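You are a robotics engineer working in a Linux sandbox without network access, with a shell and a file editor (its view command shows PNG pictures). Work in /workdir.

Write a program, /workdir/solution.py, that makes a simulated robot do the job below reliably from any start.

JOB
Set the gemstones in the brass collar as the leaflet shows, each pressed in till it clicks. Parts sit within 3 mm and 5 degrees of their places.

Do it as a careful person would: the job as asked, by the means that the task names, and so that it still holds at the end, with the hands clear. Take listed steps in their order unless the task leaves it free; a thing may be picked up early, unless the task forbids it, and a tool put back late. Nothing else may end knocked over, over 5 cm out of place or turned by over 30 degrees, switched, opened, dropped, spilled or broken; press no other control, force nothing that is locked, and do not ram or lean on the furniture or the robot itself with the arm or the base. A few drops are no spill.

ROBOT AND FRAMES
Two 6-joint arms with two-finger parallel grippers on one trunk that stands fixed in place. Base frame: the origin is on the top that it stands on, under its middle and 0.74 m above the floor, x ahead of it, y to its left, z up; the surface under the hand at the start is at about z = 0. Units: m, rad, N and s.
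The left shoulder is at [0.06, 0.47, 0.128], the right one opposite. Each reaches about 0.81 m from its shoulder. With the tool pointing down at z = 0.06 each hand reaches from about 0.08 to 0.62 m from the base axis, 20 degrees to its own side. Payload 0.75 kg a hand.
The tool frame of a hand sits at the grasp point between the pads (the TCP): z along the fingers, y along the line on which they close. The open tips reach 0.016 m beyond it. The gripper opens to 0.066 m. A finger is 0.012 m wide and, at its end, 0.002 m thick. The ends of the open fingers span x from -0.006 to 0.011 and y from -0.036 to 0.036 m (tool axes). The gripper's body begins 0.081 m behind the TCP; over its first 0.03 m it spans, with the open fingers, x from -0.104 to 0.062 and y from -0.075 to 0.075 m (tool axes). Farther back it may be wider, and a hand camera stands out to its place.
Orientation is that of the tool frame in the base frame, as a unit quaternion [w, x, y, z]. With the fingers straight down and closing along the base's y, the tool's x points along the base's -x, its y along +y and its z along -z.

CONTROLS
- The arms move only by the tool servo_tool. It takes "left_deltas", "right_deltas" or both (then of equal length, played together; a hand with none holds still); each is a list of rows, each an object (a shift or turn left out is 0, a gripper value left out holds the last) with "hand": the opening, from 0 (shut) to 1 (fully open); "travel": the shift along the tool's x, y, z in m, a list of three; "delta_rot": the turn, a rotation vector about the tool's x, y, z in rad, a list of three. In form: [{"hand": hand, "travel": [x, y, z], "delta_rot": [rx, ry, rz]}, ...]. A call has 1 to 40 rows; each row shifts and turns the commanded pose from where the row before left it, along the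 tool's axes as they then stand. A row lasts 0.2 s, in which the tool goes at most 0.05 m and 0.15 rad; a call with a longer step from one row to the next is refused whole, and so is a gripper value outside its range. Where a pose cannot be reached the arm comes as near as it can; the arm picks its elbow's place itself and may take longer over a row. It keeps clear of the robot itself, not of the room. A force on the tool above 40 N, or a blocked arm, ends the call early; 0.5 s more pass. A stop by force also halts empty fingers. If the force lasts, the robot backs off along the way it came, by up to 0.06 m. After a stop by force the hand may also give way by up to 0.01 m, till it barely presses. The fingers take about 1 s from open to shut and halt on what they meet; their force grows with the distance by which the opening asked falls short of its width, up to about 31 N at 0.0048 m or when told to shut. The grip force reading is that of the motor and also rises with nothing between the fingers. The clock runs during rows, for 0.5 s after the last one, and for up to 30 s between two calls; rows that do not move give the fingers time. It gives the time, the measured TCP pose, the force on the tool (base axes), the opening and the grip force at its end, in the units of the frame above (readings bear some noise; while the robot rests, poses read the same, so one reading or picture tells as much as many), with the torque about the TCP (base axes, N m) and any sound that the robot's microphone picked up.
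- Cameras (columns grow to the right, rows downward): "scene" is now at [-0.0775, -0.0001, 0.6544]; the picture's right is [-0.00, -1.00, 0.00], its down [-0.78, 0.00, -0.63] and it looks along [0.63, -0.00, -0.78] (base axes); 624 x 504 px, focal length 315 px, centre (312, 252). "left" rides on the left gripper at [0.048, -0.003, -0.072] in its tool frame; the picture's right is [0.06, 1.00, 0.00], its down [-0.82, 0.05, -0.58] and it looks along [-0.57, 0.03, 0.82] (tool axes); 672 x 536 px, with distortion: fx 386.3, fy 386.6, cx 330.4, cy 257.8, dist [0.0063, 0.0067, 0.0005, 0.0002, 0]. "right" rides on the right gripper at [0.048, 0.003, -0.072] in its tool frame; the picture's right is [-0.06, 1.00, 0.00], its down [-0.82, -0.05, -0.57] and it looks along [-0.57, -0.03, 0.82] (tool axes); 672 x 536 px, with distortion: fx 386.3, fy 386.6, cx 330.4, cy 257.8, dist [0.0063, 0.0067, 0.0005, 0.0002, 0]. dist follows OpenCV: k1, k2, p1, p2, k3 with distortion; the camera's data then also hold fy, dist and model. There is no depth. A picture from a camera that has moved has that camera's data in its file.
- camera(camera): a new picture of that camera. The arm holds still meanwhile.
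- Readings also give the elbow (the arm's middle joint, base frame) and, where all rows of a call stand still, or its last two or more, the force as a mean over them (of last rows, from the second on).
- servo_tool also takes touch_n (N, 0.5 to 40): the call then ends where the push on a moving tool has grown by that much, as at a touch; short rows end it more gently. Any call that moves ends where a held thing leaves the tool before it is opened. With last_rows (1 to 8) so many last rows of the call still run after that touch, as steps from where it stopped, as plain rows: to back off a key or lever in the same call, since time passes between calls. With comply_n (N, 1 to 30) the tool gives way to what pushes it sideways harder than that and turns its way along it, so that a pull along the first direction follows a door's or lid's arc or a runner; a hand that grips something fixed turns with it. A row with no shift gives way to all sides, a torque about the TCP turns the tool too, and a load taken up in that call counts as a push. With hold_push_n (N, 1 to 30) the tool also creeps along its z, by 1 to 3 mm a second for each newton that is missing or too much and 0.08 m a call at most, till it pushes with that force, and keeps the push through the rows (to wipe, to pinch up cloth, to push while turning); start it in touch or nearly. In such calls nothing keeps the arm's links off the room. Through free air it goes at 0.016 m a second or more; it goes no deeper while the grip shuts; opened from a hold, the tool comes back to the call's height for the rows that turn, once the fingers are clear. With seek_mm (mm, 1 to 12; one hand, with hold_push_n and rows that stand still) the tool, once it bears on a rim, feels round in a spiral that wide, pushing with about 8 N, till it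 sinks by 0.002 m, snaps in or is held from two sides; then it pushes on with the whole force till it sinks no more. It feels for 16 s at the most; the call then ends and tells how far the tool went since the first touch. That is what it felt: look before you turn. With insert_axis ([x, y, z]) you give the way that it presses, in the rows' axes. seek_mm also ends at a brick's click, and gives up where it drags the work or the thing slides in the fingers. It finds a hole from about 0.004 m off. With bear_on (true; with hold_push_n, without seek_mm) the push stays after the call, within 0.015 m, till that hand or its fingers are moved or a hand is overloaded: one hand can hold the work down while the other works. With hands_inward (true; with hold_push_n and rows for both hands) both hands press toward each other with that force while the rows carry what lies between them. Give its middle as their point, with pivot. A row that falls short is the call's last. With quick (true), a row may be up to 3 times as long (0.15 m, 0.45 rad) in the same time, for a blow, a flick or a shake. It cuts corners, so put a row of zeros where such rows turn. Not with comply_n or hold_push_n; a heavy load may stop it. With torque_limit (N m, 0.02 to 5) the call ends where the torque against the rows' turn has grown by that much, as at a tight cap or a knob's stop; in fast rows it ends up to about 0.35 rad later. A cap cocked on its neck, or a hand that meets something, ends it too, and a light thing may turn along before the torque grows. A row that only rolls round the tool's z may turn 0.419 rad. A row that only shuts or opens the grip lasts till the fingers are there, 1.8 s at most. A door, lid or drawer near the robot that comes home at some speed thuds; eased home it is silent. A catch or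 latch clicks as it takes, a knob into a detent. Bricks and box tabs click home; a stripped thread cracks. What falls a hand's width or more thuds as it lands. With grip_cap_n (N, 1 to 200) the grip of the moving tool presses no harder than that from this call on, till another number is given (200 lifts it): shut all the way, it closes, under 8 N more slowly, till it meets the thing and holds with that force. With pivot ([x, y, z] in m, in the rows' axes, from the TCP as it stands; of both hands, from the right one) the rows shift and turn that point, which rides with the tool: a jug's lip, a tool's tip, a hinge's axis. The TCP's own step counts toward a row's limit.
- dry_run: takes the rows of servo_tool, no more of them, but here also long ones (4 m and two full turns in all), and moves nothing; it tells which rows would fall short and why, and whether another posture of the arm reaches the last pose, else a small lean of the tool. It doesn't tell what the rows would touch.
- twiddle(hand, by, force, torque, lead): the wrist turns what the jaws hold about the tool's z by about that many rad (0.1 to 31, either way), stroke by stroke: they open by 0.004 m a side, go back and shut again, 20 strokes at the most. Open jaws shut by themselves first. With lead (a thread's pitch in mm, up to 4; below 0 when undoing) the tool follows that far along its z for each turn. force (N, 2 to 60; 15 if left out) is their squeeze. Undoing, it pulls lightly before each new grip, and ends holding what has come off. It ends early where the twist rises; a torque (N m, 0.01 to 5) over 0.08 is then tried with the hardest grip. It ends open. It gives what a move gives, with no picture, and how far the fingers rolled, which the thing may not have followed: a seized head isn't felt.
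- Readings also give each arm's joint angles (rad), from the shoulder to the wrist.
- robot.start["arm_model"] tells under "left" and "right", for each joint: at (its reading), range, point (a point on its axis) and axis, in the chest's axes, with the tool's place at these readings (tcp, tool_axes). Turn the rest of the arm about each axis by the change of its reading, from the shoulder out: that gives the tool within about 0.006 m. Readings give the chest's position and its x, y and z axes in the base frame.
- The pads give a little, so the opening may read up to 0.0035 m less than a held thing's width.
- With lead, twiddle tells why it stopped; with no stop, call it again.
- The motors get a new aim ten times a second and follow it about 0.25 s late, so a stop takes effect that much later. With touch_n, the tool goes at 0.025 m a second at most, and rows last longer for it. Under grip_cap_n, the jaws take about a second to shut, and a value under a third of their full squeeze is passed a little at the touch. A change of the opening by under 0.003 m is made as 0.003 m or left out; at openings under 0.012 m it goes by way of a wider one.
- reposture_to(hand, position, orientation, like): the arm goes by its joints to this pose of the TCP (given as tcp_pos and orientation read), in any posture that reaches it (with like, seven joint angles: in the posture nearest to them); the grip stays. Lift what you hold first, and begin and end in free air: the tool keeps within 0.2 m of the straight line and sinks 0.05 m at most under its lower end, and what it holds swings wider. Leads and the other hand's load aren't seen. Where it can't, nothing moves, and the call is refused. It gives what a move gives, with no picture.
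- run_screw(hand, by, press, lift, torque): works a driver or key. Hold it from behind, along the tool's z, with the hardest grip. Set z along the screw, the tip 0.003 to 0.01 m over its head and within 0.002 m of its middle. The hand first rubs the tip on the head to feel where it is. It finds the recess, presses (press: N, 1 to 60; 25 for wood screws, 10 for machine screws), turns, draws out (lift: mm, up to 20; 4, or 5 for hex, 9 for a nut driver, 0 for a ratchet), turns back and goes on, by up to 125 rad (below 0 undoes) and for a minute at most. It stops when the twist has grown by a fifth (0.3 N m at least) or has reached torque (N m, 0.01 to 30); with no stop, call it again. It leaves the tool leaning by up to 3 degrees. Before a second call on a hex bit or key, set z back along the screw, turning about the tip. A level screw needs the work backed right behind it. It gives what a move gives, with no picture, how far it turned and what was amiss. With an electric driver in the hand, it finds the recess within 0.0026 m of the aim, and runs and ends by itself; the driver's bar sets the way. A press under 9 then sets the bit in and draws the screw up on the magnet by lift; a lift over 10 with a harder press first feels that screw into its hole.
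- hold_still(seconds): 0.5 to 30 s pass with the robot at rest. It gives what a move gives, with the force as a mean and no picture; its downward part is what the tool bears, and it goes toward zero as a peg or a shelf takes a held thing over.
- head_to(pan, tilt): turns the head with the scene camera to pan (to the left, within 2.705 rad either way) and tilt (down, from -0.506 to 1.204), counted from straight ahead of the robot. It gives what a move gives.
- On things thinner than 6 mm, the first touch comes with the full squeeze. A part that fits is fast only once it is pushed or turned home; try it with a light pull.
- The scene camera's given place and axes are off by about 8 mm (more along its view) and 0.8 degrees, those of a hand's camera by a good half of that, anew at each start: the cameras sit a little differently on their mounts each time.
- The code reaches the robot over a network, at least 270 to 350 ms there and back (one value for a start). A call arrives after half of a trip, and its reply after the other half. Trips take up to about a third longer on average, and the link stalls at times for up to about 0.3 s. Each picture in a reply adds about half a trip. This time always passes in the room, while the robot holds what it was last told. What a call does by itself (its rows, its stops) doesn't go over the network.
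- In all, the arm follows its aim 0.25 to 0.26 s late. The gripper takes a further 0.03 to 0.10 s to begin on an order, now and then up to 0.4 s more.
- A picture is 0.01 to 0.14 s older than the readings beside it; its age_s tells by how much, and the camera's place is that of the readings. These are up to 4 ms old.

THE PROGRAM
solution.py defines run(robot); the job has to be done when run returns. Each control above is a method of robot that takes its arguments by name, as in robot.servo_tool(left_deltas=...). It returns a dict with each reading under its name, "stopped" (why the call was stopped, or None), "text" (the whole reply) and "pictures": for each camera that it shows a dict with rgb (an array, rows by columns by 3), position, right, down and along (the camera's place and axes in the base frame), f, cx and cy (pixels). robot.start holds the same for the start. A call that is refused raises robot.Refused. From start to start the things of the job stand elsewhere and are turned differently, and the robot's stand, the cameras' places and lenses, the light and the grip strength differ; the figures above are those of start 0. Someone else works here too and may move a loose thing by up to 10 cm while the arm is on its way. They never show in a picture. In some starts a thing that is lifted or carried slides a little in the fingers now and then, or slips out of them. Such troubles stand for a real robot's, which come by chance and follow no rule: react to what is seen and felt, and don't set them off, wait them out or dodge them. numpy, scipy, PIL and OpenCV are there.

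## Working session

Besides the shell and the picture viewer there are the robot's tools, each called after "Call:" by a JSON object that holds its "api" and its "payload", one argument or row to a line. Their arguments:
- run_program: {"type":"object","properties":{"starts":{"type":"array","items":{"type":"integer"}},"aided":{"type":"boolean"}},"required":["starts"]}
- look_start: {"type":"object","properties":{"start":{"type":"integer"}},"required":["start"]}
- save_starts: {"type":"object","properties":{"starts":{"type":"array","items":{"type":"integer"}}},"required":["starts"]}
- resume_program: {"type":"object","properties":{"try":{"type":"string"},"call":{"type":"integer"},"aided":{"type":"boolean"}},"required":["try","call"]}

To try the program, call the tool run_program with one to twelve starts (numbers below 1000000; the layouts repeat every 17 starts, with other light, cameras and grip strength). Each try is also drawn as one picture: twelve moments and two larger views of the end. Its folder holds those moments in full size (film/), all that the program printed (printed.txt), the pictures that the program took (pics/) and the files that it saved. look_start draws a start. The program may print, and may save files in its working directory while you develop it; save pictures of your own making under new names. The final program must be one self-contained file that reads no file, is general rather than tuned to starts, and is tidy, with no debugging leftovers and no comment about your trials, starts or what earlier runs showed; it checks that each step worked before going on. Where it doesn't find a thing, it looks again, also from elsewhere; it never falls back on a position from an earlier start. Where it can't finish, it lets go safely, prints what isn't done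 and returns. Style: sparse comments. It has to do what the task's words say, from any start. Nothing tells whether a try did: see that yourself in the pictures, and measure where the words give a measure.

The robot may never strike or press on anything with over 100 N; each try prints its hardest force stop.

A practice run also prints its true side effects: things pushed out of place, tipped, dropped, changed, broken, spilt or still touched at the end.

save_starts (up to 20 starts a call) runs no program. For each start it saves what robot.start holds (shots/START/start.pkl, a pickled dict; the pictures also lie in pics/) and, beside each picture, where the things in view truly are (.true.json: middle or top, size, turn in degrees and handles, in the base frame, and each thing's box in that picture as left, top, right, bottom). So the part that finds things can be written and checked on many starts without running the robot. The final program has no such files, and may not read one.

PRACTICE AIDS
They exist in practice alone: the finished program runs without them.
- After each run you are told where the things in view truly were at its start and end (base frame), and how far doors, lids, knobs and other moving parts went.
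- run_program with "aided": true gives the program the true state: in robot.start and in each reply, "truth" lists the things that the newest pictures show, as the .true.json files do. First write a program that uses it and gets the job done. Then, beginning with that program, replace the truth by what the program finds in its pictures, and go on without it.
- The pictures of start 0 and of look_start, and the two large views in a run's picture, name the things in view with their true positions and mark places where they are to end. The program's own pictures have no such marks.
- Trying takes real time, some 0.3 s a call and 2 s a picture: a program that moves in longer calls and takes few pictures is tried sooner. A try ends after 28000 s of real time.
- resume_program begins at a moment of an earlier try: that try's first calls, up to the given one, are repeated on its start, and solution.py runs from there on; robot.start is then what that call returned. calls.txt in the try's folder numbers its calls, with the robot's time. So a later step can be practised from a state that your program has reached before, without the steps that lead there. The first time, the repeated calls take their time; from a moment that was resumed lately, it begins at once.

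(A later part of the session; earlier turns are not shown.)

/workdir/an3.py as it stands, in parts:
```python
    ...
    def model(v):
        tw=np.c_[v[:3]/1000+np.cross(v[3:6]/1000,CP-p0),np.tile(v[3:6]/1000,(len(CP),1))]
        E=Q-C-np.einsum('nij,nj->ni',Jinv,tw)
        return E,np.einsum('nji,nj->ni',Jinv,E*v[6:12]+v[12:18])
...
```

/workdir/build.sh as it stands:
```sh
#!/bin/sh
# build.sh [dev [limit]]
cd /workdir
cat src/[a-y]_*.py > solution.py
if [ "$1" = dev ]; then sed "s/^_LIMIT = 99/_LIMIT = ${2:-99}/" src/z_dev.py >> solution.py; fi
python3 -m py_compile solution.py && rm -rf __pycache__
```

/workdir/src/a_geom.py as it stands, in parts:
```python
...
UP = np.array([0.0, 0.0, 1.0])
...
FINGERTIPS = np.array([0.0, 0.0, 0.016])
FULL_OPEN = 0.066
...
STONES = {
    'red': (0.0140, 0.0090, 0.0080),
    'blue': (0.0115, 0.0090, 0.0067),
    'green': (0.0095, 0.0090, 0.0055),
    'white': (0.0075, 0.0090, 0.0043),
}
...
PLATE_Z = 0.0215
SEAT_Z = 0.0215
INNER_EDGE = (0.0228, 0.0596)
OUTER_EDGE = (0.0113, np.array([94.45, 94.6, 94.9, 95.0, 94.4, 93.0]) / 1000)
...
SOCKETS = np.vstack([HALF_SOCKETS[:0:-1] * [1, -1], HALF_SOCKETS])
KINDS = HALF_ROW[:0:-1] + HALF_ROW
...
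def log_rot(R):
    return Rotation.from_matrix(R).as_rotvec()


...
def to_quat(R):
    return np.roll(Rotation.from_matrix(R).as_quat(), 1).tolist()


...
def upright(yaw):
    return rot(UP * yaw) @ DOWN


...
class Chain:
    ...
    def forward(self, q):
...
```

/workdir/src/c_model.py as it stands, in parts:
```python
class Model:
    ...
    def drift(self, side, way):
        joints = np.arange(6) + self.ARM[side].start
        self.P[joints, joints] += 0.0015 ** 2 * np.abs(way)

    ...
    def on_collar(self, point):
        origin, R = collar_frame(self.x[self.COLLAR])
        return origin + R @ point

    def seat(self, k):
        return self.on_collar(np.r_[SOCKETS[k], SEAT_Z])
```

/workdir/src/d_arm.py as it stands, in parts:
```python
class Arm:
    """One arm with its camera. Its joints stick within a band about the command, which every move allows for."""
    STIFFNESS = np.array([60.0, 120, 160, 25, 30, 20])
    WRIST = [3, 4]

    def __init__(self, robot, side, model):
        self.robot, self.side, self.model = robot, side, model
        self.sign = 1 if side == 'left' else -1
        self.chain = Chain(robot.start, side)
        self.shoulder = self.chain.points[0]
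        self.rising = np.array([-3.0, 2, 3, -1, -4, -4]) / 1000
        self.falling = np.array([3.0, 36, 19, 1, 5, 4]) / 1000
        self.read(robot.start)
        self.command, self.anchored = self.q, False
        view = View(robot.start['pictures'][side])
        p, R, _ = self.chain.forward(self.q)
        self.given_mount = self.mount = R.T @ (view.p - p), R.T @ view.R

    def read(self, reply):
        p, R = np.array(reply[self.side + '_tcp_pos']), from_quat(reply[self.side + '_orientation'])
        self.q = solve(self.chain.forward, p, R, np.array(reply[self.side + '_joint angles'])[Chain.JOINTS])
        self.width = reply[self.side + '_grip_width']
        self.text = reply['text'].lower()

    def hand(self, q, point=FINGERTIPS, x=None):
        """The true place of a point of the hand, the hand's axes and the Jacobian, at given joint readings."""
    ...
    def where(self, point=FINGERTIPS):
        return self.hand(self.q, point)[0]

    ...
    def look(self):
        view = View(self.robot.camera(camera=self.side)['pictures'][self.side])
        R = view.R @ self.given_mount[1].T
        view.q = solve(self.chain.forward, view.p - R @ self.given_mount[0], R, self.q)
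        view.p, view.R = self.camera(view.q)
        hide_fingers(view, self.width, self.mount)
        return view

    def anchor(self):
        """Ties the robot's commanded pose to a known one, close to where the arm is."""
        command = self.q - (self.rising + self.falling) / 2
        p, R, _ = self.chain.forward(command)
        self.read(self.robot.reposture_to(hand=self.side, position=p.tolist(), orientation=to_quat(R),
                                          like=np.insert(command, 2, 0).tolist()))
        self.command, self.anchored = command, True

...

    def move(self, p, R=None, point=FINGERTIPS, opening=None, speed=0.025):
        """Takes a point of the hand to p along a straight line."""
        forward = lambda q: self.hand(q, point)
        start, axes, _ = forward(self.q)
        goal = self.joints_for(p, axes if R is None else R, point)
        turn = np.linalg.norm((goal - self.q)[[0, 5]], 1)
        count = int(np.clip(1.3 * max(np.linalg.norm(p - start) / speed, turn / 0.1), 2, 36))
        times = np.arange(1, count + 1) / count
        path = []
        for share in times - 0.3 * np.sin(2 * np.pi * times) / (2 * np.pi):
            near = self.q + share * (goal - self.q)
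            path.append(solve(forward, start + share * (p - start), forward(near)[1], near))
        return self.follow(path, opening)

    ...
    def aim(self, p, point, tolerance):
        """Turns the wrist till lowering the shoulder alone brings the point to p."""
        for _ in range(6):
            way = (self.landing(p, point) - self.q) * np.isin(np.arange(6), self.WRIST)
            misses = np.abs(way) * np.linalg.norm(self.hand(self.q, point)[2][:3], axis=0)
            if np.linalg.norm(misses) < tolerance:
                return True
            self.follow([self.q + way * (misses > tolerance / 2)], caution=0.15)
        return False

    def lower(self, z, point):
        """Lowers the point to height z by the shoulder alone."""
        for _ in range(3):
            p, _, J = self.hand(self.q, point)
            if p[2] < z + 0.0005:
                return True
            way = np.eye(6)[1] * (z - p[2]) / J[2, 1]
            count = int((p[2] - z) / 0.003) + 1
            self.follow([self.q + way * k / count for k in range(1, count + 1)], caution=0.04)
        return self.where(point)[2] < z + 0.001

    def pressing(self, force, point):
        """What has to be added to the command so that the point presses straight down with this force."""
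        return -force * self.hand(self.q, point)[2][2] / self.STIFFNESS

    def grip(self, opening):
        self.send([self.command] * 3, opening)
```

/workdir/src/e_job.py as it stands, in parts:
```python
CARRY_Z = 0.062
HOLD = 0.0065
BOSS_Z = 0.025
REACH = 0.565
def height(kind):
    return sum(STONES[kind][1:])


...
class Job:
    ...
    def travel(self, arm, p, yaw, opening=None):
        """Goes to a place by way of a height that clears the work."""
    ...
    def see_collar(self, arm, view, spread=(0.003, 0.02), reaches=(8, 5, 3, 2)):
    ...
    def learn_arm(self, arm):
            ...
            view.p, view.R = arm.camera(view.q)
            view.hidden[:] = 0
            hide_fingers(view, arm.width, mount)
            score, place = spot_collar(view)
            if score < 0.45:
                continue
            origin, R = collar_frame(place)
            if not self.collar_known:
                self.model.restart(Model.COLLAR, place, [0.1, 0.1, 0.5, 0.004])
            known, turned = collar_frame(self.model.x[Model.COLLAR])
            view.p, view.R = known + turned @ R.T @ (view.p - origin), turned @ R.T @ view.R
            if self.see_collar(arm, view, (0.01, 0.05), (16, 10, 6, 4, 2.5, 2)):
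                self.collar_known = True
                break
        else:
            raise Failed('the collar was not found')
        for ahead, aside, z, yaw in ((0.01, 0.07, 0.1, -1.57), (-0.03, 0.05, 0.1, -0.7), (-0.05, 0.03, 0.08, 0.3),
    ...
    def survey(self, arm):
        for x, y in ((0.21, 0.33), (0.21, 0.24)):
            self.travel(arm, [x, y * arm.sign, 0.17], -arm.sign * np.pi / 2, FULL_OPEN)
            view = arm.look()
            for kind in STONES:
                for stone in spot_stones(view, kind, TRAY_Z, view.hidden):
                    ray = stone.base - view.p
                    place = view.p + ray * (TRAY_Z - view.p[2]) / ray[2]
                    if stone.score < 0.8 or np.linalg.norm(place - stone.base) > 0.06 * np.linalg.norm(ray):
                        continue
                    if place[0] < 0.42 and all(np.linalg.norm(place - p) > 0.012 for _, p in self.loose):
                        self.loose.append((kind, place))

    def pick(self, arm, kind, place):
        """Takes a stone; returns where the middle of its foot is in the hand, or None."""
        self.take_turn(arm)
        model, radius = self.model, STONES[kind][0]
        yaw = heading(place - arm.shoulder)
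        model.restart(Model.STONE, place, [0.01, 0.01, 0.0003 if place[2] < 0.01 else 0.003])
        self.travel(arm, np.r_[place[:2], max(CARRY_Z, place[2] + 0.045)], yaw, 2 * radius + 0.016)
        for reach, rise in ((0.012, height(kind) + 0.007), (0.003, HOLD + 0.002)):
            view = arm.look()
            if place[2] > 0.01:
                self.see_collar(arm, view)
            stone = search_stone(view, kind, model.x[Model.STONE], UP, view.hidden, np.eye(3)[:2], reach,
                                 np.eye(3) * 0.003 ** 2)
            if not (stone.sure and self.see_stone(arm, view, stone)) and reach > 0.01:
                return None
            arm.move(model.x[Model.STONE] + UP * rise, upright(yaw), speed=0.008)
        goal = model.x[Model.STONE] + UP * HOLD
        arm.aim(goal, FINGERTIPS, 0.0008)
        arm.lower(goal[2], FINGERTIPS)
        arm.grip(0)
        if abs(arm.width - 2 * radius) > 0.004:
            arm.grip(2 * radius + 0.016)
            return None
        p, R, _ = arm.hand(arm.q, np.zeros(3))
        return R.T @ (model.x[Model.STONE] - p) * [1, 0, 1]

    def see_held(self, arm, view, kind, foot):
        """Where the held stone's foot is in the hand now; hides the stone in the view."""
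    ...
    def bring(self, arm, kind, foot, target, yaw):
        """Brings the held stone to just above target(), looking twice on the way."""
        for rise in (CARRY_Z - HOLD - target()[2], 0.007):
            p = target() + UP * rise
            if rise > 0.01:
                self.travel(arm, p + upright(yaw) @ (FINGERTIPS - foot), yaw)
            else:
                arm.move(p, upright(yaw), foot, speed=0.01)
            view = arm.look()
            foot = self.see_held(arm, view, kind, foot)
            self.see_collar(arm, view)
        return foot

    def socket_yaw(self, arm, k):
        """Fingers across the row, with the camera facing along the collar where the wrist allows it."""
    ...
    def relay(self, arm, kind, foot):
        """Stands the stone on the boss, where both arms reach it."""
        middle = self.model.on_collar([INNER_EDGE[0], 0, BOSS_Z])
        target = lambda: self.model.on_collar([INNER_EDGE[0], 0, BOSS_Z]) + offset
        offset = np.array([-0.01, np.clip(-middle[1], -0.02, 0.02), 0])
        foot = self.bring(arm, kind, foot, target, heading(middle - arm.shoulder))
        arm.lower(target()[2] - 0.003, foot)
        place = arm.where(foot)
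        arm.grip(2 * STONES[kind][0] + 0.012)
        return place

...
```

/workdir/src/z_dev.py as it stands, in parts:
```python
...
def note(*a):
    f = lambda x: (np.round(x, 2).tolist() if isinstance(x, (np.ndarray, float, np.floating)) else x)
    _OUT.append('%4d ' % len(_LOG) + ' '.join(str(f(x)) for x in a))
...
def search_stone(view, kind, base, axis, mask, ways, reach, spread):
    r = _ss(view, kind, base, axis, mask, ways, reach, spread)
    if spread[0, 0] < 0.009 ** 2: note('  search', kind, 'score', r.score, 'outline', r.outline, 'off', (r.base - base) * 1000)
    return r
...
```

```bash
cd /workdir && python3 - <<'E'
s=open('src/d_arm.py').read()
s=s.replace('''        self.rising = np.array([-3.0, 2, 3, -1, -4, -4]) / 1000
        self.falling = np.array([3.0, 36, 19, 1, 5, 4]) / 1000
''','')
s=s.replace('''    STIFFNESS = np.array([60.0, 120, 160, 25, 30, 20])
''','')
i=s.index('    def anchor');j=s.index('    def move')
s=s[:i]+'''    def band(self, q):
        """By how much each joint is past its command while it rises, and while it falls."""
        reach = np.linalg.norm((self.chain.forward(q)[0] - self.shoulder)[:2])
        return (np.array([-3, 22 * reach - 6, 30 * reach - 12, -2, -4, -4]) / 1000,
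                np.array([3, 70 * reach + 8, 15 * reach + 11, 2, 4, 4]) / 1000)

    def anchor(self):
        """Ties the robot's commanded pose to a known one, close to where the arm is."""
        command = self.q - np.mean(self.band(self.q), 0)
        p, R, _ = self.chain.forward(command)
        self.read(self.robot.reposture_to(hand=self.side, position=p.tolist(), orientation=to_quat(R),
                                          like=np.insert(command, 2, 0).tolist()))
        self.command, self.anchored = command, True

    def servo(self, rows, **options):
        before = self.q
        reply = self.robot.servo_tool(**{self.side + '_deltas': rows}, **options)
        self.read(reply)
        self.model.drift(self.side, self.q - before)
        done = not reply['stopped'] and 'out of reach' not in self.text
        if options or not done:
            self.command, self.anchored = self.q - np.mean(self.band(self.q), 0), False
        return done

    def send(self, commands, opening=None):
        """Plays joint commands as rows, and tells whether all of them ran."""
        rows = []
        p, R, _ = self.chain.forward(self.command)
        for a, b in zip([self.command] + commands, commands):
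            count = int(np.abs(b - a).max() / 0.13) + 1
            for k in range(1, count + 1):
                to, axes, _ = self.chain.forward(a + (b - a) * k / count)
                rows.append({'travel': (R.T @ (to - p)).tolist(), 'delta_rot': log_rot(R.T @ axes).tolist()})
                p, R = to, axes
        if opening is not None:
            rows[0]['hand'] = float(np.clip(opening / FULL_OPEN, 0, 1))
        self.command = commands[-1]
        return all(self.servo(rows[k:k + 40]) for k in range(0, len(rows), 40))

    def follow(self, path, opening=None, fine=False):
        """Moves the joints along a path, leading each by the band in which it sticks."""
        command, at, commands = self.command, self.q, []
        lag = self.q - self.command
        for q in path:
            rising, falling = self.band(q)
            if fine:
                rising, falling = np.minimum(rising + 0.001, lag), np.maximum(falling - 0.001, lag)
            way = np.sign(q - at) * (np.abs(q - at) > 0.0003)
            command = np.where(way > 0, q - rising, np.where(way < 0, q - falling, command))
            at = np.where(way != 0, q, at)
            commands.append(command)
        return self.send(commands + [command], opening)

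'''+s[j:]
s=s.replace("caution=0.15","fine=True").replace("caution=0.04","fine=True")
i=s.index('    def pressing');j=s.index('    def grip')
s=s[:i]+'''    def press(self, forces):
        """Presses harder step by step, till the click is heard."""
        for force in forces:
            done = self.servo([{'travel': [0, 0, 0]}] * 10, hold_push_n=force)
            if self.clicked or not done:
                break
        return self.clicked

'''+s[j:]
s=s.replace("        self.text = reply['text'].lower()\n","        self.text = reply['text'].lower()\n        self.clicked |= any(sound in self.text.partition('heard:')[2] for sound in ('snap', 'click'))\n")
s=s.replace("        self.read(robot.start)\n","        self.clicked = False\n        self.read(robot.start)\n")
open('src/d_arm.py','w').write(s)

s=open('src/a_geom.py').read()
s=s.replace("SEAT_Z = 0.0215\n","SEAT_Z = 0.0208\nLIP_Z = 0.0245\n")
open('src/a_geom.py','w').write(s)

s=open('src/e_job.py').read()
s=s.replace("BOSS_Z = 0.025","BOSS_Z = 0.0207").replace("HOLD = 0.0065","HOLD = 0.0055")
s=s.replace("[0.1, 0.1, 0.5, 0.004]","[0.1, 0.1, 0.5, 0.001]")
s=s.replace("((0.21, 0.33), (0.21, 0.24)):\n            self.travel(arm, [x, y * arm.sign, 0.17]","((0.25, 0.37), (0.2, 0.26)):\n            self.travel(arm, [x, y * arm.sign, 0.19]")
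s=s.replace("if place[0] < 0.42 and","if place[0] < 0.42 and abs(place[1]) > 0.15 and")
s=s.replace("(0.003, HOLD + 0.002)","(0.003, HOLD + 0.004)")
s=s.replace("for rise in (CARRY_Z - HOLD - target()[2], 0.007):","for rise in (CARRY_Z - HOLD - target()[2], 0.009):")
s=s.replace("""                self.travel(arm, p + upright(yaw) @ (FINGERTIPS - foot), yaw)""","""                self.travel(arm, np.r_[(p + upright(yaw) @ (FINGERTIPS - foot))[:2], CARRY_Z], yaw)""")
s=s.replace("arm.lower(target()[2] - 0.003, foot)","arm.lower(target()[2] - 0.0005, foot)")
open('src/e_job.py','w').write(s)
E
cat > src/x_exp.py <<'E'


_OFF = [(0, 0), (1.0, 0), (0, 1.0), (-1.5, 0), (0, -1.5), (2, 0), (0, 2), (0, 0), (1.0, 0), (0, -1.0), (0, 1.5), (-2, 0), (2.5, 0)]
def _set_stone(self, arm, k, foot):
    kind = KINDS[k]
    n = len(self.filled)
    yaw = self.socket_yaw(arm, k)
    off = np.r_[_OFF[n], 0] / 1000
    lip = lambda: self.model.on_collar(np.r_[SOCKETS[k], LIP_Z]) + off
    foot = self.bring(arm, kind, foot, lip, yaw)
    arm.aim(lip(), foot, 0.0005)
    arm.lower(lip()[2] + 0.004, foot)
    if arm.where(foot)[2] > lip()[2] + 0.001:
        arm.aim(lip(), foot, 0.0004)
    arm.clicked = False
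    arm.lower(lip()[2] - 0.0035, foot)
    note('LANDED', _OFF[n], (arm.where(foot) - lip() + off) * 1000)
    for f in (8, 14, 20, 26):
        arm.press([f]); note('PUSH', f, (arm.where(foot) - lip() + off) * 1000, arm.clicked)
        if arm.clicked: break
    self.see_held(arm, arm.look(), kind, foot)
    arm.grip(2 * STONES[kind][0] + 0.008)
    at = arm.where()
    arm.move(np.r_[at[:2], CARRY_Z - 0.005], speed=0.01)
    arm.anchor()
    self.filled.append(k)
    self.model.P[[30, 31, 32], [30, 31, 32]] += np.array([0.001, 0.001, 0.01]) ** 2
    view = arm.look()
    self.see_collar(arm, view)
    search_stone(view, kind, self.model.seat(k), UP, view.hidden, np.eye(3)[:2], 0.002, np.eye(3) * 0.001 ** 2)
    if not arm.clicked:
        arm.grip(0)
        top = self.model.seat(k) + UP * height(kind)
        arm.move(top + UP * 0.009, upright(yaw), speed=0.01)
        arm.aim(top, FINGERTIPS, 0.0005)
        arm.lower(top[2], FINGERTIPS)
        arm.press((8, 14, 20, 26))
        note('TOP', arm.clicked, (arm.where() - top) * 1000)
        arm.move(np.r_[at[:2], CARRY_Z - 0.005], speed=0.01, opening=0.04)
        arm.anchor()
        view = arm.look()
        self.see_collar(arm, view)
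        search_stone(view, kind, self.model.seat(k), UP, view.hidden, np.eye(3)[:2], 0.002, np.eye(3) * 0.001 ** 2)
    return arm.clicked
Job.set_stone = _set_stone
E
./build.sh dev
```

```text
(no output)
```

Call:
{"api": "run_program", "payload": {
  "starts": [5]
}}

```text
start 5: the program ran to its end; ended at 1072 s after 609 calls; force stops 0; side effects: none; picture: runs/008_start5/film.png
truly, at the start (base frame, m): red gemstone middle [0.252, 0.294, 0.014], turned -87.0 degrees; white gemstone middle [0.079, -0.176, 0.012], turned -79.0 degrees; white gemstone middle [0.093, -0.25, 0.012], turned -79.0 degrees; blue gemstone middle [0.313, 0.242, 0.013], turned -87.0 degrees; blue gemstone middle [0.191, 0.342, 0.013], turned -87.0 degrees; white gemstone middle [0.135, -0.177, 0.012], turned -79.0 degrees; white gemstone middle [0.149, -0.25, 0.012], turned -79.0 degrees; green gemstone middle [0.307, 0.349, 0.012], turned -87.0 degrees; green gemstone middle [0.197, 0.236, 0.012], turned -87.0 degrees; white gemstone middle [0.191, -0.177, 0.012], turned -79.0 degrees; white gemstone middle [0.205, -0.25, 0.012], turned -79.0 degrees; green gemstone middle [0.255, 0.238, 0.012], turned -87.0 degrees; green gemstone middle [0.249, 0.349, 0.012], turned -87.0 degrees; brass collar middle [0.263, 0.01, 0.024], turned -90.0 degrees; leaflet middle [0.523, 0.27, 0.133], turned -100.0 degrees; large stone tray middle [0.252, 0.294, 0.006], turned -87.0 degrees
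truly, at the end (base frame, m): red gemstone middle [0.201, 0.014, 0.031], turned -169.0 degrees; white gemstone middle [0.079, -0.176, 0.012], turned -79.0 degrees; white gemstone middle [0.238, -0.056, 0.028], turned -14.0 degrees; blue gemstone middle [0.222, 0.064, 0.029], turned -175.0 degrees; blue gemstone middle [0.218, -0.038, 0.029], turned -98.0 degrees; white gemstone middle [0.22, 0.109, 0.026], turned -139.0 degrees; white gemstone middle [0.205, -0.015, 0.028], turned -43.0 degrees; green gemstone middle [0.266, 0.087, 0.028], turned 166.0 degrees; white gemstone middle [0.291, 0.087, 0.028], turned 162.0 degrees; white gemstone middle [0.207, 0.041, 0.028], turned -65.0 degrees; green gemstone middle [0.313, 0.078, 0.028], turned 119.0 degrees; green gemstone middle [0.261, -0.065, 0.028], turned -29.0 degrees; brass collar middle [0.262, 0.011, 0.024], turned -92.0 degrees; large stone tray middle [0.252, 0.294, 0.006], turned -87.0 degrees; small stone tray middle [0.144, -0.221, 0.006], turned -79.0 degrees; leaflet middle [0.523, 0.27, 0.133], turned -100.0 degrees
set 6 red False call 85
set 8 blue True call 117
set 4 blue True call 154
set 12 green True call 192
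set 10 green True call 224
set 2 green True call 294
set 0 green False call 368
set 11 white True call 445
set 9 white False call 510
set 7 white True call 538
set 5 white True call 581
set 3 white True call 609
Traceback (most recent call last):
  File "solution.py", line 1019, in run
    try: _run(_Spy(robot))
         ~~~~^^^^^^^^^^^^^
  File "solution.py", line 913, in run
    Job(robot).run()
    ~~~~~~~~~~~~~~^^
  File "solution.py", line 909, in run
    self.fill(k)
    ~~~~~~~~~^^^
  File "solution.py", line 887, in fill
    index = min((i for i, stone in enumerate(self.loose) if stone[0] == kind),
ValueError: min() iterable argument is empty
```

```bash
cd /workdir && grep -E "LOOSE|PICK|SET|LANDED|PUSH|TOP|TEXT|see_held|False|Error" runs/008_start5/notes.txt | cut -c1-200
```

```text
  17 LOOSE [('w', [149.6, -249.4]), ('w', [205.8, -249.8]), ('w', [135.2, -175.7]), ('w', [191.4, -176.1]), ('w', [93.5, -250.0])]
  32 LOOSE [('w', [149.6, -249.4]), ('w', [205.8, -249.8]), ('w', [135.2, -175.7]), ('w', [191.4, -176.1]), ('w', [93.5, -250.0]), ('r', [250.2, 293.4]), ('b', [310.8, 242.0]), ('b', [189.8, 341.6]), 
  32 PICK left red [250.24, 293.37, 5.0]
  41 PICKED [-0.55, 0.0, 21.27]
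  41 SETTING left 6 red
  44   see_held [-0.55, 0.0, 21.27] -> [-0.03, 0.0, 22.66]
  46   see_held [-0.03, 0.0, 22.66] -> [-0.08, 0.03, 22.7]
  58    aim False at [0.37, -0.69, 3.53]
  61    lower False dz 2.08
  61 LANDED (0, 0) [0.73, -1.19, -1.42]
  62 PUSH 8 [0.75, -1.25, -1.43] False
  63 PUSH 14 [0.81, -1.63, -1.85] False
  64 PUSH 20 [1.03, -2.39, -2.95] False
  65 PUSH 26 [1.17, -4.08, -6.17] False
  66   see_held [-0.08, 0.03, 22.7] -> [0.16, -0.03, 20.64]
  74    TEXT stopped in row 2 (left hand): the held thing left the tool; the commanded pose is now the measured one ['stopped in row 2 (left hand): the held thing left the tool; the commanded pose is 
  78    lower False dz 3.49
  82 TOP False [-0.1, -4.21, 4.27]
  85 SET 6 red False seat [203.29, 7.04, 21.26]
  85 PICK left blue [310.81, 241.98, 5.0]
  94 PICKED [-0.22, -0.0, 20.84]
  94 SETTING left 8 blue
  97   see_held [-0.22, -0.0, 20.84] -> [-0.06, -0.01, 20.62]
  99   see_held [-0.06, -0.01, 20.62] -> [0.05, -0.05, 20.43]
 105    aim False at [0.13, -1.84, 6.91]
 110 LANDED (1.0, 0) [0.83, 0.84, -2.82]
 111 PUSH 8 [1.07, 0.31, -2.92] False
 112    TEXT None ['heard: snap']
 112 PUSH 14 [1.07, 0.51, -3.72] True
 113   see_held [0.05, -0.05, 20.43] -> [0.05, -0.05, 20.43]
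 117 SET 8 blue True seat [220.88, 58.26, 21.38]
 117 PICK left blue [189.83, 341.58, 5.0]
 126 PICKED [-0.37, 0.0, 20.92]
 126 SETTING left 4 blue
 129   see_held [-0.37, 0.0, 20.92] -> [0.3, -0.03, 21.21]
 131   see_held [0.3, -0.03, 21.21] -> [0.33, 0.0, 21.2]
 143    aim False at [0.32, -0.37, -0.74]
 146    lower False dz 1.83
 146 LANDED (0, 1.0) [0.7, -0.22, -1.67]
 147 PUSH 8 [0.9, -0.62, -1.77] False
 148 PUSH 14 [1.2, -0.86, -2.07] False
 149    TEXT None ['heard: snap']
 149 PUSH 20 [1.58, -1.62, -4.6] True
 150   see_held [0.33, 0.0, 21.2] -> [0.33, 0.0, 21.2]
 154 SET 4 blue True seat [224.14, -44.97, 21.43]
 154 PICK left green [253.36, 237.76, 5.0]
 165 PICKED [0.53, -0.0, 21.71]
 165 SETTING left 12 green
 168   see_held [0.53, -0.0, 21.71] -> [0.57, -0.1, 21.7]
 170   see_held [0.57, -0.1, 21.7] -> [0.73, -0.15, 21.81]
 176    aim False at [1.4, -1.19, 7.03]
 184    lower False dz 1.36
 184 LANDED (-1.5, 0) [-2.19, 0.87, -2.14]
 185 PUSH 8 [-1.74, 0.73, -2.44] False
 186 PUSH 14 [0.48, 0.32, -4.63] False
 187    TEXT None ['heard: snap']
 187 PUSH 20 [0.99, 0.33, -5.63] True
 188   see_held [0.73, -0.15, 21.81] -> [-0.08, -0.11, 20.78]
 192 SET 12 green True seat [310.82, 76.83, 21.68]
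 192 PICK left green [195.7, 235.66, 5.0]
 204 PICKED [0.89, -0.0, 21.1]
 204 SETTING left 10 green
 207   see_held [0.89, -0.0, 21.1] -> [1.18, -0.04, 21.15]
 209   see_held [1.18, -0.04, 21.15] -> [1.21, -0.1, 20.84]
 216 LANDED (0, -1.5) [-0.39, 0.31, -3.08]
 217 PUSH 8 [-0.29, 0.02, -3.28] False
 218 PUSH 14 [-0.24, 0.01, -3.39] False
 219    TEXT None ['heard: snap']
 219 PUSH 20 [-0.33, 0.51, -4.59] True
 220   see_held [1.21, -0.1, 20.84] -> [1.26, -0.08, 20.62]
 224 SET 10 green True seat [261.98, 82.71, 21.75]
 224 PICK left green [247.19, 347.62, 5.0]
 235 PICKED [-0.99, 0.0, 20.32]
 238   see_held [-0.99, 0.0, 20.32] -> [-1.05, -0.15, 19.9]
 240   see_held [-1.05, -0.15, 19.9] -> [-0.94, -0.14, 19.84]
 244 PICK right green [275.23, 0.09, 21.82]
 256 PICKED [-0.98, 0.0, 20.59]
 256 SETTING right 2 green
 259   see_held [-0.98, 0.0, 20.59] -> [-0.96, -0.03, 20.59]
 261   see_held [-0.96, -0.03, 20.59] -> [-0.93, -0.01, 20.62]
 271    lower False dz 2.0
 271 LANDED (2, 0) [1.24, -0.23, -1.5]
 272 PUSH 8 [1.01, -0.12, -2.01] False
 273 PUSH 14 [0.27, -0.35, -3.7] False
 274 PUSH 20 [-0.03, -0.35, -4.4] False
 275 PUSH 26 [0.02, -0.38, -4.5] False
 276   see_held [-0.93, -0.01, 20.62] -> [-0.79, 0.01, 19.63]
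 287    lower False dz 1.74
 291 TOP False [0.56, 2.63, 1.37]
 292    TEXT None ['heard: snap']
 294 SET 2 green True seat [266.78, -68.35, 21.76]
 294 PICK left green [304.86, 348.11, 5.0]
 303 PICKED [-1.47, -0.0, 21.17]
 306   see_held [-1.47, -0.0, 21.17] -> [-1.56, -0.07, 20.71]
 308   see_held [-1.56, -0.07, 20.71] -> [-1.45, -0.04, 20.58]
 312 PICK right green [275.88, 1.05, 21.74]
 321 PICKED [-1.12, 0.0, 18.67]
 321 SETTING right 0 green
 324   see_held [-1.12, 0.0, 18.67] -> [-0.92, -0.08, 18.66]
 326   see_held [-0.92, -0.08, 18.66] -> [-0.91, -0.04, 18.38]
 332    aim False at [1.08, 1.55, 5.47]
 341    aim False at [1.29, 0.15, 1.07]
 344    lower False dz 1.94
 344 LANDED (0, 2) [0.68, 0.99, -1.56]
 345 PUSH 8 [0.72, 0.99, -1.75] False
 346 PUSH 14 [0.91, 1.46, -2.24] False
 347 PUSH 20 [1.17, 1.5, -2.73] False
 348 PUSH 26 [3.85, 5.67, -2.83] False
 349   see_held [-0.91, -0.04, 18.38] -> [-1.36, 0.01, 17.37]
 365 TOP False [3.93, 6.57, -10.94]
 368 SET 0 green False seat [313.72, -59.67, 21.83]
 368 PICK right white [191.38, -176.11, 5.0]
 377 PICKED [-0.38, -0.0, 20.83]
 380   see_held [-0.38, -0.0, 20.83] -> [-0.41, 0.01, 20.9]
 382   see_held [-0.41, 0.01, 20.9] -> [-0.42, 0.01, 20.98]
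 385    lower False dz 1.47
 386 PICK left white [276.28, -1.47, 22.72]
 399 PICKED [1.75, -0.0, 18.89]
 399 SETTING left 11 white
 402   see_held [1.75, -0.0, 18.89] -> [1.83, -0.08, 18.72]
 404   see_held [1.83, -0.08, 18.72] -> [1.91, -0.08, 18.57]
 416    aim False at [-0.62, 0.91, 1.71]
 419    lower False dz 1.3
 419 LANDED (0, 0) [0.91, 0.4, -2.2]
 420 PUSH 8 [0.91, 0.4, -2.4] False
 421 PUSH 14 [0.95, 0.28, -2.39] False
 422 PUSH 20 [0.95, 0.28, -2.39] False
 423 PUSH 26 [1.01, 0.34, -2.48] False
 424   see_held [1.91, -0.08, 18.57] -> [1.94, -0.12, 18.62]
 436    aim False at [2.18, -1.54, 10.78]
 439    lower False dz 1.96
 442    TEXT None ['heard: snap']
 442 TOP True [1.58, -0.53, 0.98]
 445 SET 11 white True seat [287.81, 84.71, 21.82]
 445 PICK right white [135.21, -175.75, 5.0]
 458 PICKED [-0.88, 0.0, 21.21]
 461   see_held [-0.88, 0.0, 21.21] -> [-0.51, -0.05, 21.38]
 463   see_held [-0.51, -0.05, 21.38] -> [-0.5, -0.03, 21.42]
 466    lower False dz 1.52
 467 PICK left white [275.17, -1.64, 22.79]
 476 PICKED [-1.21, 0.0, 19.27]
 476 SETTING left 9 white
 479   see_held [-1.21, 0.0, 19.27] -> [-1.21, 0.0, 19.27]
 481   see_held [-1.21, 0.0, 19.27] -> [-0.91, -0.13, 19.22]
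 487 LANDED (1.0, 0) [2.0, 0.5, -2.74]
 488 PUSH 8 [2.0, 0.5, -2.74] False
 489 PUSH 14 [1.97, -0.08, -3.04] False
 490 PUSH 20 [1.99, -0.01, -3.04] False
 491 PUSH 26 [2.06, -0.24, -2.95] False
 492   see_held [-0.91, -0.13, 19.22] -> [-1.03, -0.12, 19.26]
 503    lower False dz 1.33
 507 TOP False [5.32, -8.79, -12.29]
 510 SET 9 white False seat [241.5, 75.32, 21.89]
 510 PICK right white [205.76, -249.76, 5.0]
 521 PICKED [1.31, -0.0, 21.57]
 521 SETTING right 7 white
 524   see_held [1.31, -0.0, 21.57] -> [1.58, -0.01, 21.68]
 526   see_held [1.58, -0.01, 21.68] -> [1.59, -0.01, 21.68]
 532    lower False dz 1.2
 532 LANDED (0, -1.0) [1.67, 1.87, -2.3]
 533    TEXT None ['heard: snap']
 533 PUSH 8 [1.79, 2.32, -3.71] True
 534   see_held [1.59, -0.01, 21.68] -> [1.35, -0.18, 21.93]
 538 SET 7 white True seat [208.33, 36.69, 21.93]
 538 PICK right white [149.59, -249.43, 5.0]
 547 PICKED [0.36, 0.0, 20.83]
 547 SETTING right 5 white
 550   see_held [0.36, 0.0, 20.83] -> [0.39, 0.12, 21.04]
 552   see_held [0.39, 0.12, 21.04] -> [0.33, 0.1, 21.08]
 561    lower False dz 2.16
 561 LANDED (0, 1.5) [-0.51, 0.78, -1.34]
 562 PUSH 8 [-0.54, 0.65, -1.43] False
 563 PUSH 14 [-0.53, 0.56, -2.23] False
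 564 PUSH 20 [-0.79, 1.92, -4.42] False
 565 PUSH 26 [-0.8, 1.93, -4.45] False
 566   see_held [0.33, 0.1, 21.08] -> [0.44, -0.17, 20.88]
 578    TEXT None ['heard: snap']
 578 TOP True [-0.63, 0.89, -4.44]
 581 SET 5 white True seat [207.51, -18.18, 21.93]
 581 PICK right white [93.52, -250.02, 5.0]
 590 PICKED [-0.37, 0.0, 21.3]
 590 SETTING right 3 white
 593   see_held [-0.37, 0.0, 21.3] -> [-0.27, -0.02, 21.57]
 595   see_held [-0.27, -0.02, 21.57] -> [-0.3, -0.04, 21.46]
 601    lower False dz 1.22
 601 LANDED (-2, 0) [-1.86, 0.13, -2.28]
 602 PUSH 8 [-1.74, 0.37, -2.48] False
 603 PUSH 14 [-1.74, 0.37, -2.78] False
 604    TEXT None ['heard: snap']
 604 PUSH 20 [-1.81, 0.25, -5.27] True
 605   see_held [-0.3, -0.04, 21.46] -> [-1.2, 0.11, 21.36]
 609 SET 3 white True seat [239.59, -57.82, 21.98]
ValueError: min() iterable argument is empty
```

```bash
cd /workdir && sed -n '/LEARNT right/p;/LEARNT left/p' runs/008_start5/notes.txt; sed -n '/SETTING left 6/,/SET 8 blue/p' runs/008_start5/notes.txt | cut -c1-200; grep see_collar runs/008_start5/notes.txt | cut -c1-150 | head -40
```

```text
  13 LEARNT right [-1.53, 1.43, 0.07, 8.18, -11.74, 3.97, 9.89, -15.66, 0.99, 3.56, 0.45, -0.13, -4.13, 2.21, 0.06] mount [-9.61, 0.91, 6.52]
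  28 LEARNT left [-16.11, -2.01, 2.63, 40.92, -3.63, -36.48, 9.16, -15.95, 0.92, 3.97, -0.15, -0.1, 4.44, 0.44, 0.87] mount [-4.23, 3.66, 2.35]
  41 SETTING left 6 red
  42       l tip [252.27, 290.68, 63.9] lag [2, 27, 7, -1, 4, 3] F [0.5, -0.6, -9.8] w 26.6 32.6
  42    move err [0.38, -1.41, 1.9]
  43       l tip [204.18, 9.78, 62.65] lag [-8, -1, 25, 3, -11, 2] F [-4.1, 17.7, -2.0] w 26.6 33.6
  43    move err [1.09, 0.55, 0.65]
  44   search red score 0.99 outline 0.88 off [0.21, -0.0, 2.06]
  44   see_held [-0.55, 0.0, 21.27] -> [-0.03, 0.0, 22.66]
  44   see_collar True (118, 0.9) shift [-0.15, 0.36, 0.19] collar [262.64, 8.77, 2.77, 0.46]
  45       l tip [203.59, 8.86, 41.16] lag [-5, 4, 2, 2, 5, -4] F [0.3, 3.4, 3.4] w 26.6 33.1
  45    move err [0.96, 0.22, 0.54]
  46   search red score 0.98 outline 0.93 off [-0.15, 0.02, 0.25]
  46   see_held [-0.03, 0.0, 22.66] -> [-0.08, 0.03, 22.7]
  46   see_collar True (129, 0.89) shift [0.01, 0.1, 0.06] collar [262.5, 8.89, 2.84, 0.44]
  47       l tip [203.37, 8.48, 38.51] lag [-5, 10, 1, -5, 10, -4] F [-2.9, 11.0, 0.6] w 26.6 33.3
  48       l tip [203.14, 6.22, 37.99] lag [-4, 10, 3, -5, 1, -4] F [2.6, -6.5, 4.2] w 26.6 33.4
  49       l tip [202.41, 6.93, 37.41] lag [-4, 9, 7, -4, -11, -4] F [2.7, -6.5, 2.5] w 26.6 33.2
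  50       l tip [202.19, 7.71, 36.52] lag [-3, 11, 6, 2, -9, -3] F [1.9, -4.2, 0.9] w 26.6 33.3
  51       l tip [202.93, 8.33, 36.4] lag [-4, 10, 9, 2, -12, -2] F [2.7, -5.9, 1.8] w 26.6 33.1
  51    aim True at [0.46, -0.49, 4.76]
  52       l tip [202.62, 9.2, 36.09] lag [-2, 4, 10, 0, -9, 0] F [1.7, -2.9, 3.7] w 26.6 33.3
  52    lower True dz 0.45
  53       l tip [202.34, 7.26, 35.4] lag [-3, 6, 10, 3, 0, -2] F [-0.1, 0.5, 2.6] w 26.6 33.2
  54       l tip [203.11, 7.74, 35.36] lag [-2, 6, 10, -1, -5, 1] F [-1.3, 7.1, 0.1] w 26.6 33.5
  55       l tip [202.56, 8.49, 35.28] lag [-1, 6, 10, -2, -3, 1] F [-2.1, 9.9, -0.1] w 26.6 32.4
  56       l tip [202.12, 8.27, 35.2] lag [-2, 7, 8, 1, 6, 0] F [-2.7, 8.4, 0.4] w 26.6 32.9
  57       l tip [202.12, 8.07, 35.21] lag [-2, 8, 7, 3, 8, 0] F [-2.1, 8.8, 1.7] w 26.6 33.3
  58       l tip [202.81, 8.11, 35.16] lag [-1, 7, 8, 0, 6, 3] F [-3.0, 8.6, 0.9] w 26.6 32.9
  58    aim False at [0.37, -0.69, 3.53]
  59       l tip [202.78, 7.4, 31.51] lag [-2, 0, 7, 4, 2, 1] F [-4.6, 15.6, 3.1] w 26.6 33.2
  60       l tip [203.09, 7.57, 30.41] lag [-1, -4, 4, 1, 4, 2] F [-2.7, 7.2, 6.2] w 26.6 32.9
  61       l tip [203.19, 7.57, 30.21] lag [-1, -8, 4, 1, 4, 2] F [1.9, -4.3, 12.4] w 26.6 33.1
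  61    lower False dz 2.08
  61 LANDED (0, 0) [0.73, -1.19, -1.42]
  62 PUSH 8 [0.75, -1.25, -1.43] False
  63 PUSH 14 [0.81, -1.63, -1.85] False
  64 PUSH 20 [1.03, -2.39, -2.95] False
  65 PUSH 26 [1.17, -4.08, -6.17] False
  66   search red score 0.75 outline 0.94 off [1.29, -0.05, -4.22]
  66   see_held [-0.08, 0.03, 22.7] -> [0.16, -0.03, 20.64]
  67       l tip [207.84, 5.08, 25.89] lag [-6, 21, 14, -7, -8, 0] F [1.0, 3.4, 29.4] w 35.6 0.0
  68       l tip [205.69, 9.4, 31.31] lag [-4, 81, 43, -3, -32, 1] F [-2.7, 10.3, -4.7] w 35.8 0.1
  68    move err [-2.15, 4.32, -25.69]
  70   see_collar True (149, 0.88) shift [-0.43, 1.33, -0.08] collar [262.9, 7.95, 6.91, 0.4]
  70   search red score 0.91 outline 0.89 off [0.27, 0.41, 2.19]
  71       l tip [204.72, 8.1, 32.37] lag [3, 22, 8, 0, -1, -1] F [-2.8, 5.0, -0.8] w 25.9 33.4
  72       l tip [204.61, 7.35, 45.18] lag [0, 50, 13, -3, -2, -3] F [-0.5, -0.6, -7.8] w 25.0 33.0
  72    move err [1.7, -0.19, -2.02]
  73       l tip [204.62, 5.06, 47.46] lag [-1, 46, 11, -6, -1, -1] F [1.9, -8.7, -4.3] w 25.0 33.1
  74    TEXT stopped in row 2 (left hand): the held thing left the tool; the commanded pose is now the measured one ['stopped in row 2 (left hand): the held thing left the tool; the commanded pose is 
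  74       l tip [203.14, 4.78, 48.0] lag [0, 24, 11, 0, 0, 0] F [1.4, -4.8, 1.6] w 0.0 26.2
  75       l tip [203.63, 6.19, 48.0] lag [0, 24, 10, 0, -1, -2] F [-2.1, 5.4, -1.6] w 0.0 25.6
  75    aim True at [0.73, -1.35, 9.8]
  76       l tip [202.77, 6.6, 41.57] lag [0, -2, 10, 2, -4, 1] F [-0.9, 3.7, 11.2] w 0.0 26.2
  77       l tip [202.77, 6.6, 41.57] lag [0, -8, 10, 2, -4, 1] F [-1.5, 6.3, 11.4] w 0.0 25.3
  78       l tip [202.73, 6.35, 41.7] lag [1, -12, 3, 2, 4, 1] F [-4.6, 16.1, 12.2] w 0.0 26.0
  78    lower False dz 3.49
  82 TOP False [-0.1, -4.21, 4.27]
  83       l tip [207.28, 8.2, 41.42] lag [4, 63, 39, -6, -26, 12] F [-3.6, 7.8, -0.6] w 40.0 0.1
  83    move err [-0.56, 3.12, -15.58]
  85   see_collar True (174, 0.89) shift [-0.41, 0.55, -0.02] collar [263.29, 7.91, 14.61, 0.46]
  85   search red score 0.9 outline 0.88 off [0.77, 0.06, 2.39]
  85 SET 6 red False seat [203.29, 7.04, 21.26]
  85 PICK left blue [310.81, 241.98, 5.0]
  86       l tip [207.3, 7.92, 59.36] lag [0, 49, 16, 1, -6, -2] F [-0.5, 2.4, -8.7] w 40.0 0.0
  86    move err [-0.13, -0.97, -2.64]
  87       l tip [310.66, 242.07, 61.49] lag [5, 33, -1, -1, 3, 1] F [10.0, -10.0, -0.9] w 40.0 0.0
  87    move err [-0.15, 0.09, -0.51]
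  88   search blue score 0.98 outline 0.94 off [2.08, -1.7, -1.89]
  88   see_stone True shift [1.7, -1.36, -0.29] at [312.58, 240.55, 4.97]
  89       l tip [312.44, 239.99, 27.19] lag [4, 2, 0, -2, 0, 9] F [0.2, -0.6, 5.2] w 40.0 0.1
  89    move err [-0.14, -0.56, -0.49]
  90   search blue score 0.97 outline 0.93 off [0.87, -0.25, -0.72]
  90   see_stone True shift [0.43, -0.07, -0.07] at [312.98, 240.49, 4.96]
  91       l tip [312.37, 240.11, 15.19] lag [5, -1, -1, -2, 5, 10] F [2.0, -2.4, 7.0] w 40.0 0.0
  91    move err [-0.61, -0.38, 0.73]
  92       l tip [314.36, 239.9, 13.36] lag [1, 2, 2, 5, -2, -3] F [0.5, -1.0, 5.4] w 40.0 0.1
  92    aim True at [1.39, -0.59, 2.9]
  93       l tip [314.17, 241.35, 10.39] lag [1, 3, 1, 0, 0, -1] F [-2.4, 1.8, 3.1] w 40.0 0.1
  93    lower True dz -0.07
  94       l tip [313.95, 241.85, 9.8] lag [0, 4, 2, 1, 0, -3] F [-3.7, 3.7, 4.7] w 21.7 33.0
  94 PICKED [-0.22, -0.0, 20.84]
  94 SETTING left 8 blue
  95       l tip [313.78, 241.45, 62.42] lag [1, 30, 17, -1, -6, -2] F [0.2, 0.3, -8.6] w 21.7 32.9
  95    move err [-0.17, -0.4, 0.42]
  96       l tip [221.94, 56.83, 63.76] lag [-2, 4, 10, 1, 2, 4] F [-4.3, 16.0, -2.1] w 21.7 32.7
  96    move err [-0.62, -1.42, 1.76]
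  97   search blue score 1.0 outline 0.99 off [0.6, 0.0, -1.1]
  97   see_held [-0.22, -0.0, 20.84] -> [-0.06, -0.01, 20.62]
  97   see_collar True (114, 0.93) shift [0.27, 0.09, 0.21] collar [263.06, 7.89, 17.4, 0.55]
  98       l tip [221.86, 56.46, 40.66] lag [-2, 3, -5, 4, 7, -2] F [1.7, -3.6, 6.5] w 21.7 33.1
  98    move err [-0.26, -1.58, 1.98]
  99   search blue score 0.99 outline 0.97 off [0.5, -0.04, -0.98]
  99   see_held [-0.06, -0.01, 20.62] -> [0.05, -0.05, 20.43]
  99   see_collar True (110, 0.96) shift [-0.04, 0.15, -0.07] collar [262.93, 7.99, 19.3, 0.56]
 100       l tip [222.49, 56.44, 39.57] lag [-1, 5, -4, 0, 9, 0] F [-0.4, -0.3, 5.1] w 21.7 33.1
 101       l tip [222.37, 56.88, 37.59] lag [-1, 9, -3, 1, 11, 0] F [-2.3, 6.8, 1.6] w 21.7 32.9
 102       l tip [223.27, 55.31, 37.67] lag [-1, 9, -4, 0, 6, 0] F [2.1, -2.1, 4.1] w 21.7 33.5
 103       l tip [222.72, 56.79, 36.98] lag [-1, 9, -1, -4, -5, 1] F [0.8, -0.2, 2.7] w 21.7 33.0
 104       l tip [222.39, 57.11, 36.78] lag [0, 10, -1, -6, 6, 1] F [-3.1, 7.0, -0.1] w 21.7 33.1
 105       l tip [221.98, 56.1, 36.4] lag [-1, 9, 0, 0, 3, 1] F [0.8, -5.8, 3.5] w 21.7 33.1
 105    aim False at [0.13, -1.84, 6.91]
 106       l tip [221.97, 56.29, 32.62] lag [-1, 7, 0, -2, 1, 2] F [-0.7, 2.9, 3.0] w 21.7 32.9
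 106    lower True dz -0.87
 107       l tip [222.0, 57.64, 31.94] lag [-2, 8, 1, 4, -3, 0] F [-3.9, 6.7, 1.8] w 21.7 32.7
 107    aim True at [0.14, -0.25, 2.45]
 108       l tip [221.84, 58.68, 27.58] lag [-2, 2, -1, 3, 0, -2] F [-0.7, 2.2, 5.9] w 21.7 33.2
 109       l tip [221.67, 58.66, 26.68] lag [-2, -1, 2, 3, -5, -1] F [2.4, -7.1, 9.6] w 21.7 33.2
 110       l tip [221.69, 58.69, 26.67] lag [-1, -3, 2, 1, -5, 0] F [-1.8, 5.5, 5.2] w 21.7 33.1
 110    lower True dz 0.68
 110 LANDED (1.0, 0) [0.83, 0.84, -2.82]
 111 PUSH 8 [1.07, 0.31, -2.92] False
 112    TEXT None ['heard: snap']
 112 PUSH 14 [1.07, 0.51, -3.72] True
 113   search blue score 1.0 outline 0.68 off [2.62, 0.39, -3.76]
 113   see_held [0.05, -0.05, 20.43] -> [0.05, -0.05, 20.43]
 114       l tip [222.15, 58.49, 25.86] lag [0, 21, 9, -2, 1, 1] F [-0.6, 3.4, -1.3] w 30.7 0.1
 115       l tip [220.18, 64.11, 35.64] lag [0, 74, 41, -3, -25, 3] F [-1.3, 2.2, -8.8] w 30.7 0.0
 115    move err [-1.97, 5.62, -21.36]
 117   see_collar True (118, 0.91) shift [-0.14, -0.28, -0.08] collar [263.06, 8.33, 21.24, 0.58]
 117   search blue score 1.0 outline 0.87 off [0.08, 0.15, 0.79]
 117 SET 8 blue True seat [220.88, 58.26, 21.38]
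   5   see_collar True (612, 1.0) shift [2.19, -4.43, -2.29] collar [259.85, 13.16, 0.68, 0.04]
   7   see_collar True (477, 0.87) shift [-1.7, -0.32, 1.0] collar [261.46, 11.16, -13.65, 0.06]
   9   see_collar True (429, 0.87) shift [0.28, 1.44, 0.71] collar [261.21, 9.73, -7.13, 0.03]
  11   see_collar True (409, 0.9) shift [-0.19, 0.4, 0.29] collar [261.23, 8.64, -4.04, 0.03]
  13   see_collar True (515, 0.97) shift [-0.16, -0.22, -0.34] collar [262.77, 10.1, -1.17, -0.05]
  20   see_collar True (609, 0.99) shift [-1.1, 1.52, -0.81] collar [260.96, 9.66, 5.85, 0.0]
  22   see_collar True (544, 0.97) shift [-0.5, -0.17, 0.21] collar [260.04, 9.85, 9.55, 0.0]
  24   see_collar True (448, 0.9) shift [-0.02, -1.11, 0.29] collar [260.15, 10.16, 7.47, -0.02]
  26   see_collar True (414, 0.92) shift [-0.56, -0.2, 0.17] collar [260.98, 10.18, 3.71, -0.0]
  28   see_collar True (512, 0.99) shift [-0.32, 0.01, -0.24] collar [262.3, 9.46, 1.06, -0.04]
  44   see_collar True (118, 0.9) shift [-0.15, 0.36, 0.19] collar [262.64, 8.77, 2.77, 0.46]
  46   see_collar True (129, 0.89) shift [0.01, 0.1, 0.06] collar [262.5, 8.89, 2.84, 0.44]
  70   see_collar True (149, 0.88) shift [-0.43, 1.33, -0.08] collar [262.9, 7.95, 6.91, 0.4]
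  85   see_collar True (174, 0.89) shift [-0.41, 0.55, -0.02] collar [263.29, 7.91, 14.61, 0.46]
  97   see_collar True (114, 0.93) shift [0.27, 0.09, 0.21] collar [263.06, 7.89, 17.4, 0.55]
  99   see_collar True (110, 0.96) shift [-0.04, 0.15, -0.07] collar [262.93, 7.99, 19.3, 0.56]
 117   see_collar True (118, 0.91) shift [-0.14, -0.28, -0.08] collar [263.06, 8.33, 21.24, 0.58]
 129   see_collar True (109, 0.96) shift [-0.05, 0.22, -0.19] collar [263.41, 7.82, 20.58, 0.63]
 131   see_collar True (118, 0.98) shift [0.05, -0.01, 0.02] collar [263.38, 7.85, 20.34, 0.63]
 154   see_collar True (142, 0.95) shift [-0.41, 1.38, 0.09] collar [263.8, 6.98, 28.31, 0.63]
 168   see_collar True (73, 0.94) shift [0.07, -0.45, -0.59] collar [263.74, 7.12, 29.47, 0.8]
 170   see_collar True (75, 0.94) shift [-0.13, -0.16, -0.26] collar [263.75, 7.24, 29.79, 0.88]
 192   see_collar True (94, 0.87) shift [0.35, 0.19, -0.03] collar [263.42, 7.11, 30.93, 0.88]
 207   see_collar True (104, 0.94) shift [0.28, -0.25, -0.04] collar [263.27, 7.14, 29.71, 0.96]
 209   see_collar True (103, 0.95) shift [0.02, 0.08, 0.1] collar [263.21, 7.18, 30.57, 0.96]
 224   see_collar True (106, 0.91) shift [0.62, 0.64, 0.09] collar [262.56, 6.96, 36.76, 0.95]
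 238   see_collar True (109, 0.8) shift [0.03, -0.05, -0.23] collar [262.53, 6.94, 36.16, 0.98]
 240   see_collar True (92, 0.81) shift [0.08, 0.07, 0.02] collar [262.54, 6.92, 36.21, 0.98]
 248   see_collar True (122, 0.85) shift [-0.17, -0.39, -0.15] collar [262.81, 7.18, 37.32, 0.98]
 250   see_collar True (98, 0.84) shift [-0.07, 0.04, -0.06] collar [262.87, 7.23, 37.3, 1.0]
 259   see_collar True (110, 0.92) shift [0.57, -0.19, 0.4] collar [261.97, 7.22, 34.19, 1.01]
 261   see_collar True (106, 0.88) shift [-0.03, -0.06, 0.11] collar [261.95, 7.19, 34.03, 0.97]
 280   see_collar True (113, 0.9) shift [-0.38, -0.4, 0.07] collar [262.32, 7.31, 29.7, 0.96]
 294   see_collar True (149, 0.89) shift [-0.07, 0.0, -0.0] collar [262.4, 7.28, 28.7, 0.96]
 306   see_collar True (121, 0.82) shift [-0.04, 0.08, -0.09] collar [262.43, 7.25, 28.42, 0.98]
 308   see_collar True (92, 0.78) shift [-0.01, -0.13, -0.06] collar [262.42, 7.29, 28.47, 0.99]
 316   see_collar True (119, 0.85) shift [-0.35, -0.25, -0.37] collar [262.47, 7.43, 28.53, 1.03]
 318   see_collar True (91, 0.78) shift [0.05, 0.03, -0.02] collar [262.47, 7.44, 28.75, 1.03]
 324   see_collar True (62, 0.97) shift [-0.07, -0.06, -0.2] collar [262.45, 7.41, 28.76, 1.02]
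 326   see_collar True (54, 0.92) shift [0.0, 0.05, -0.11] collar [262.43, 7.4, 28.49, 1.04]
```

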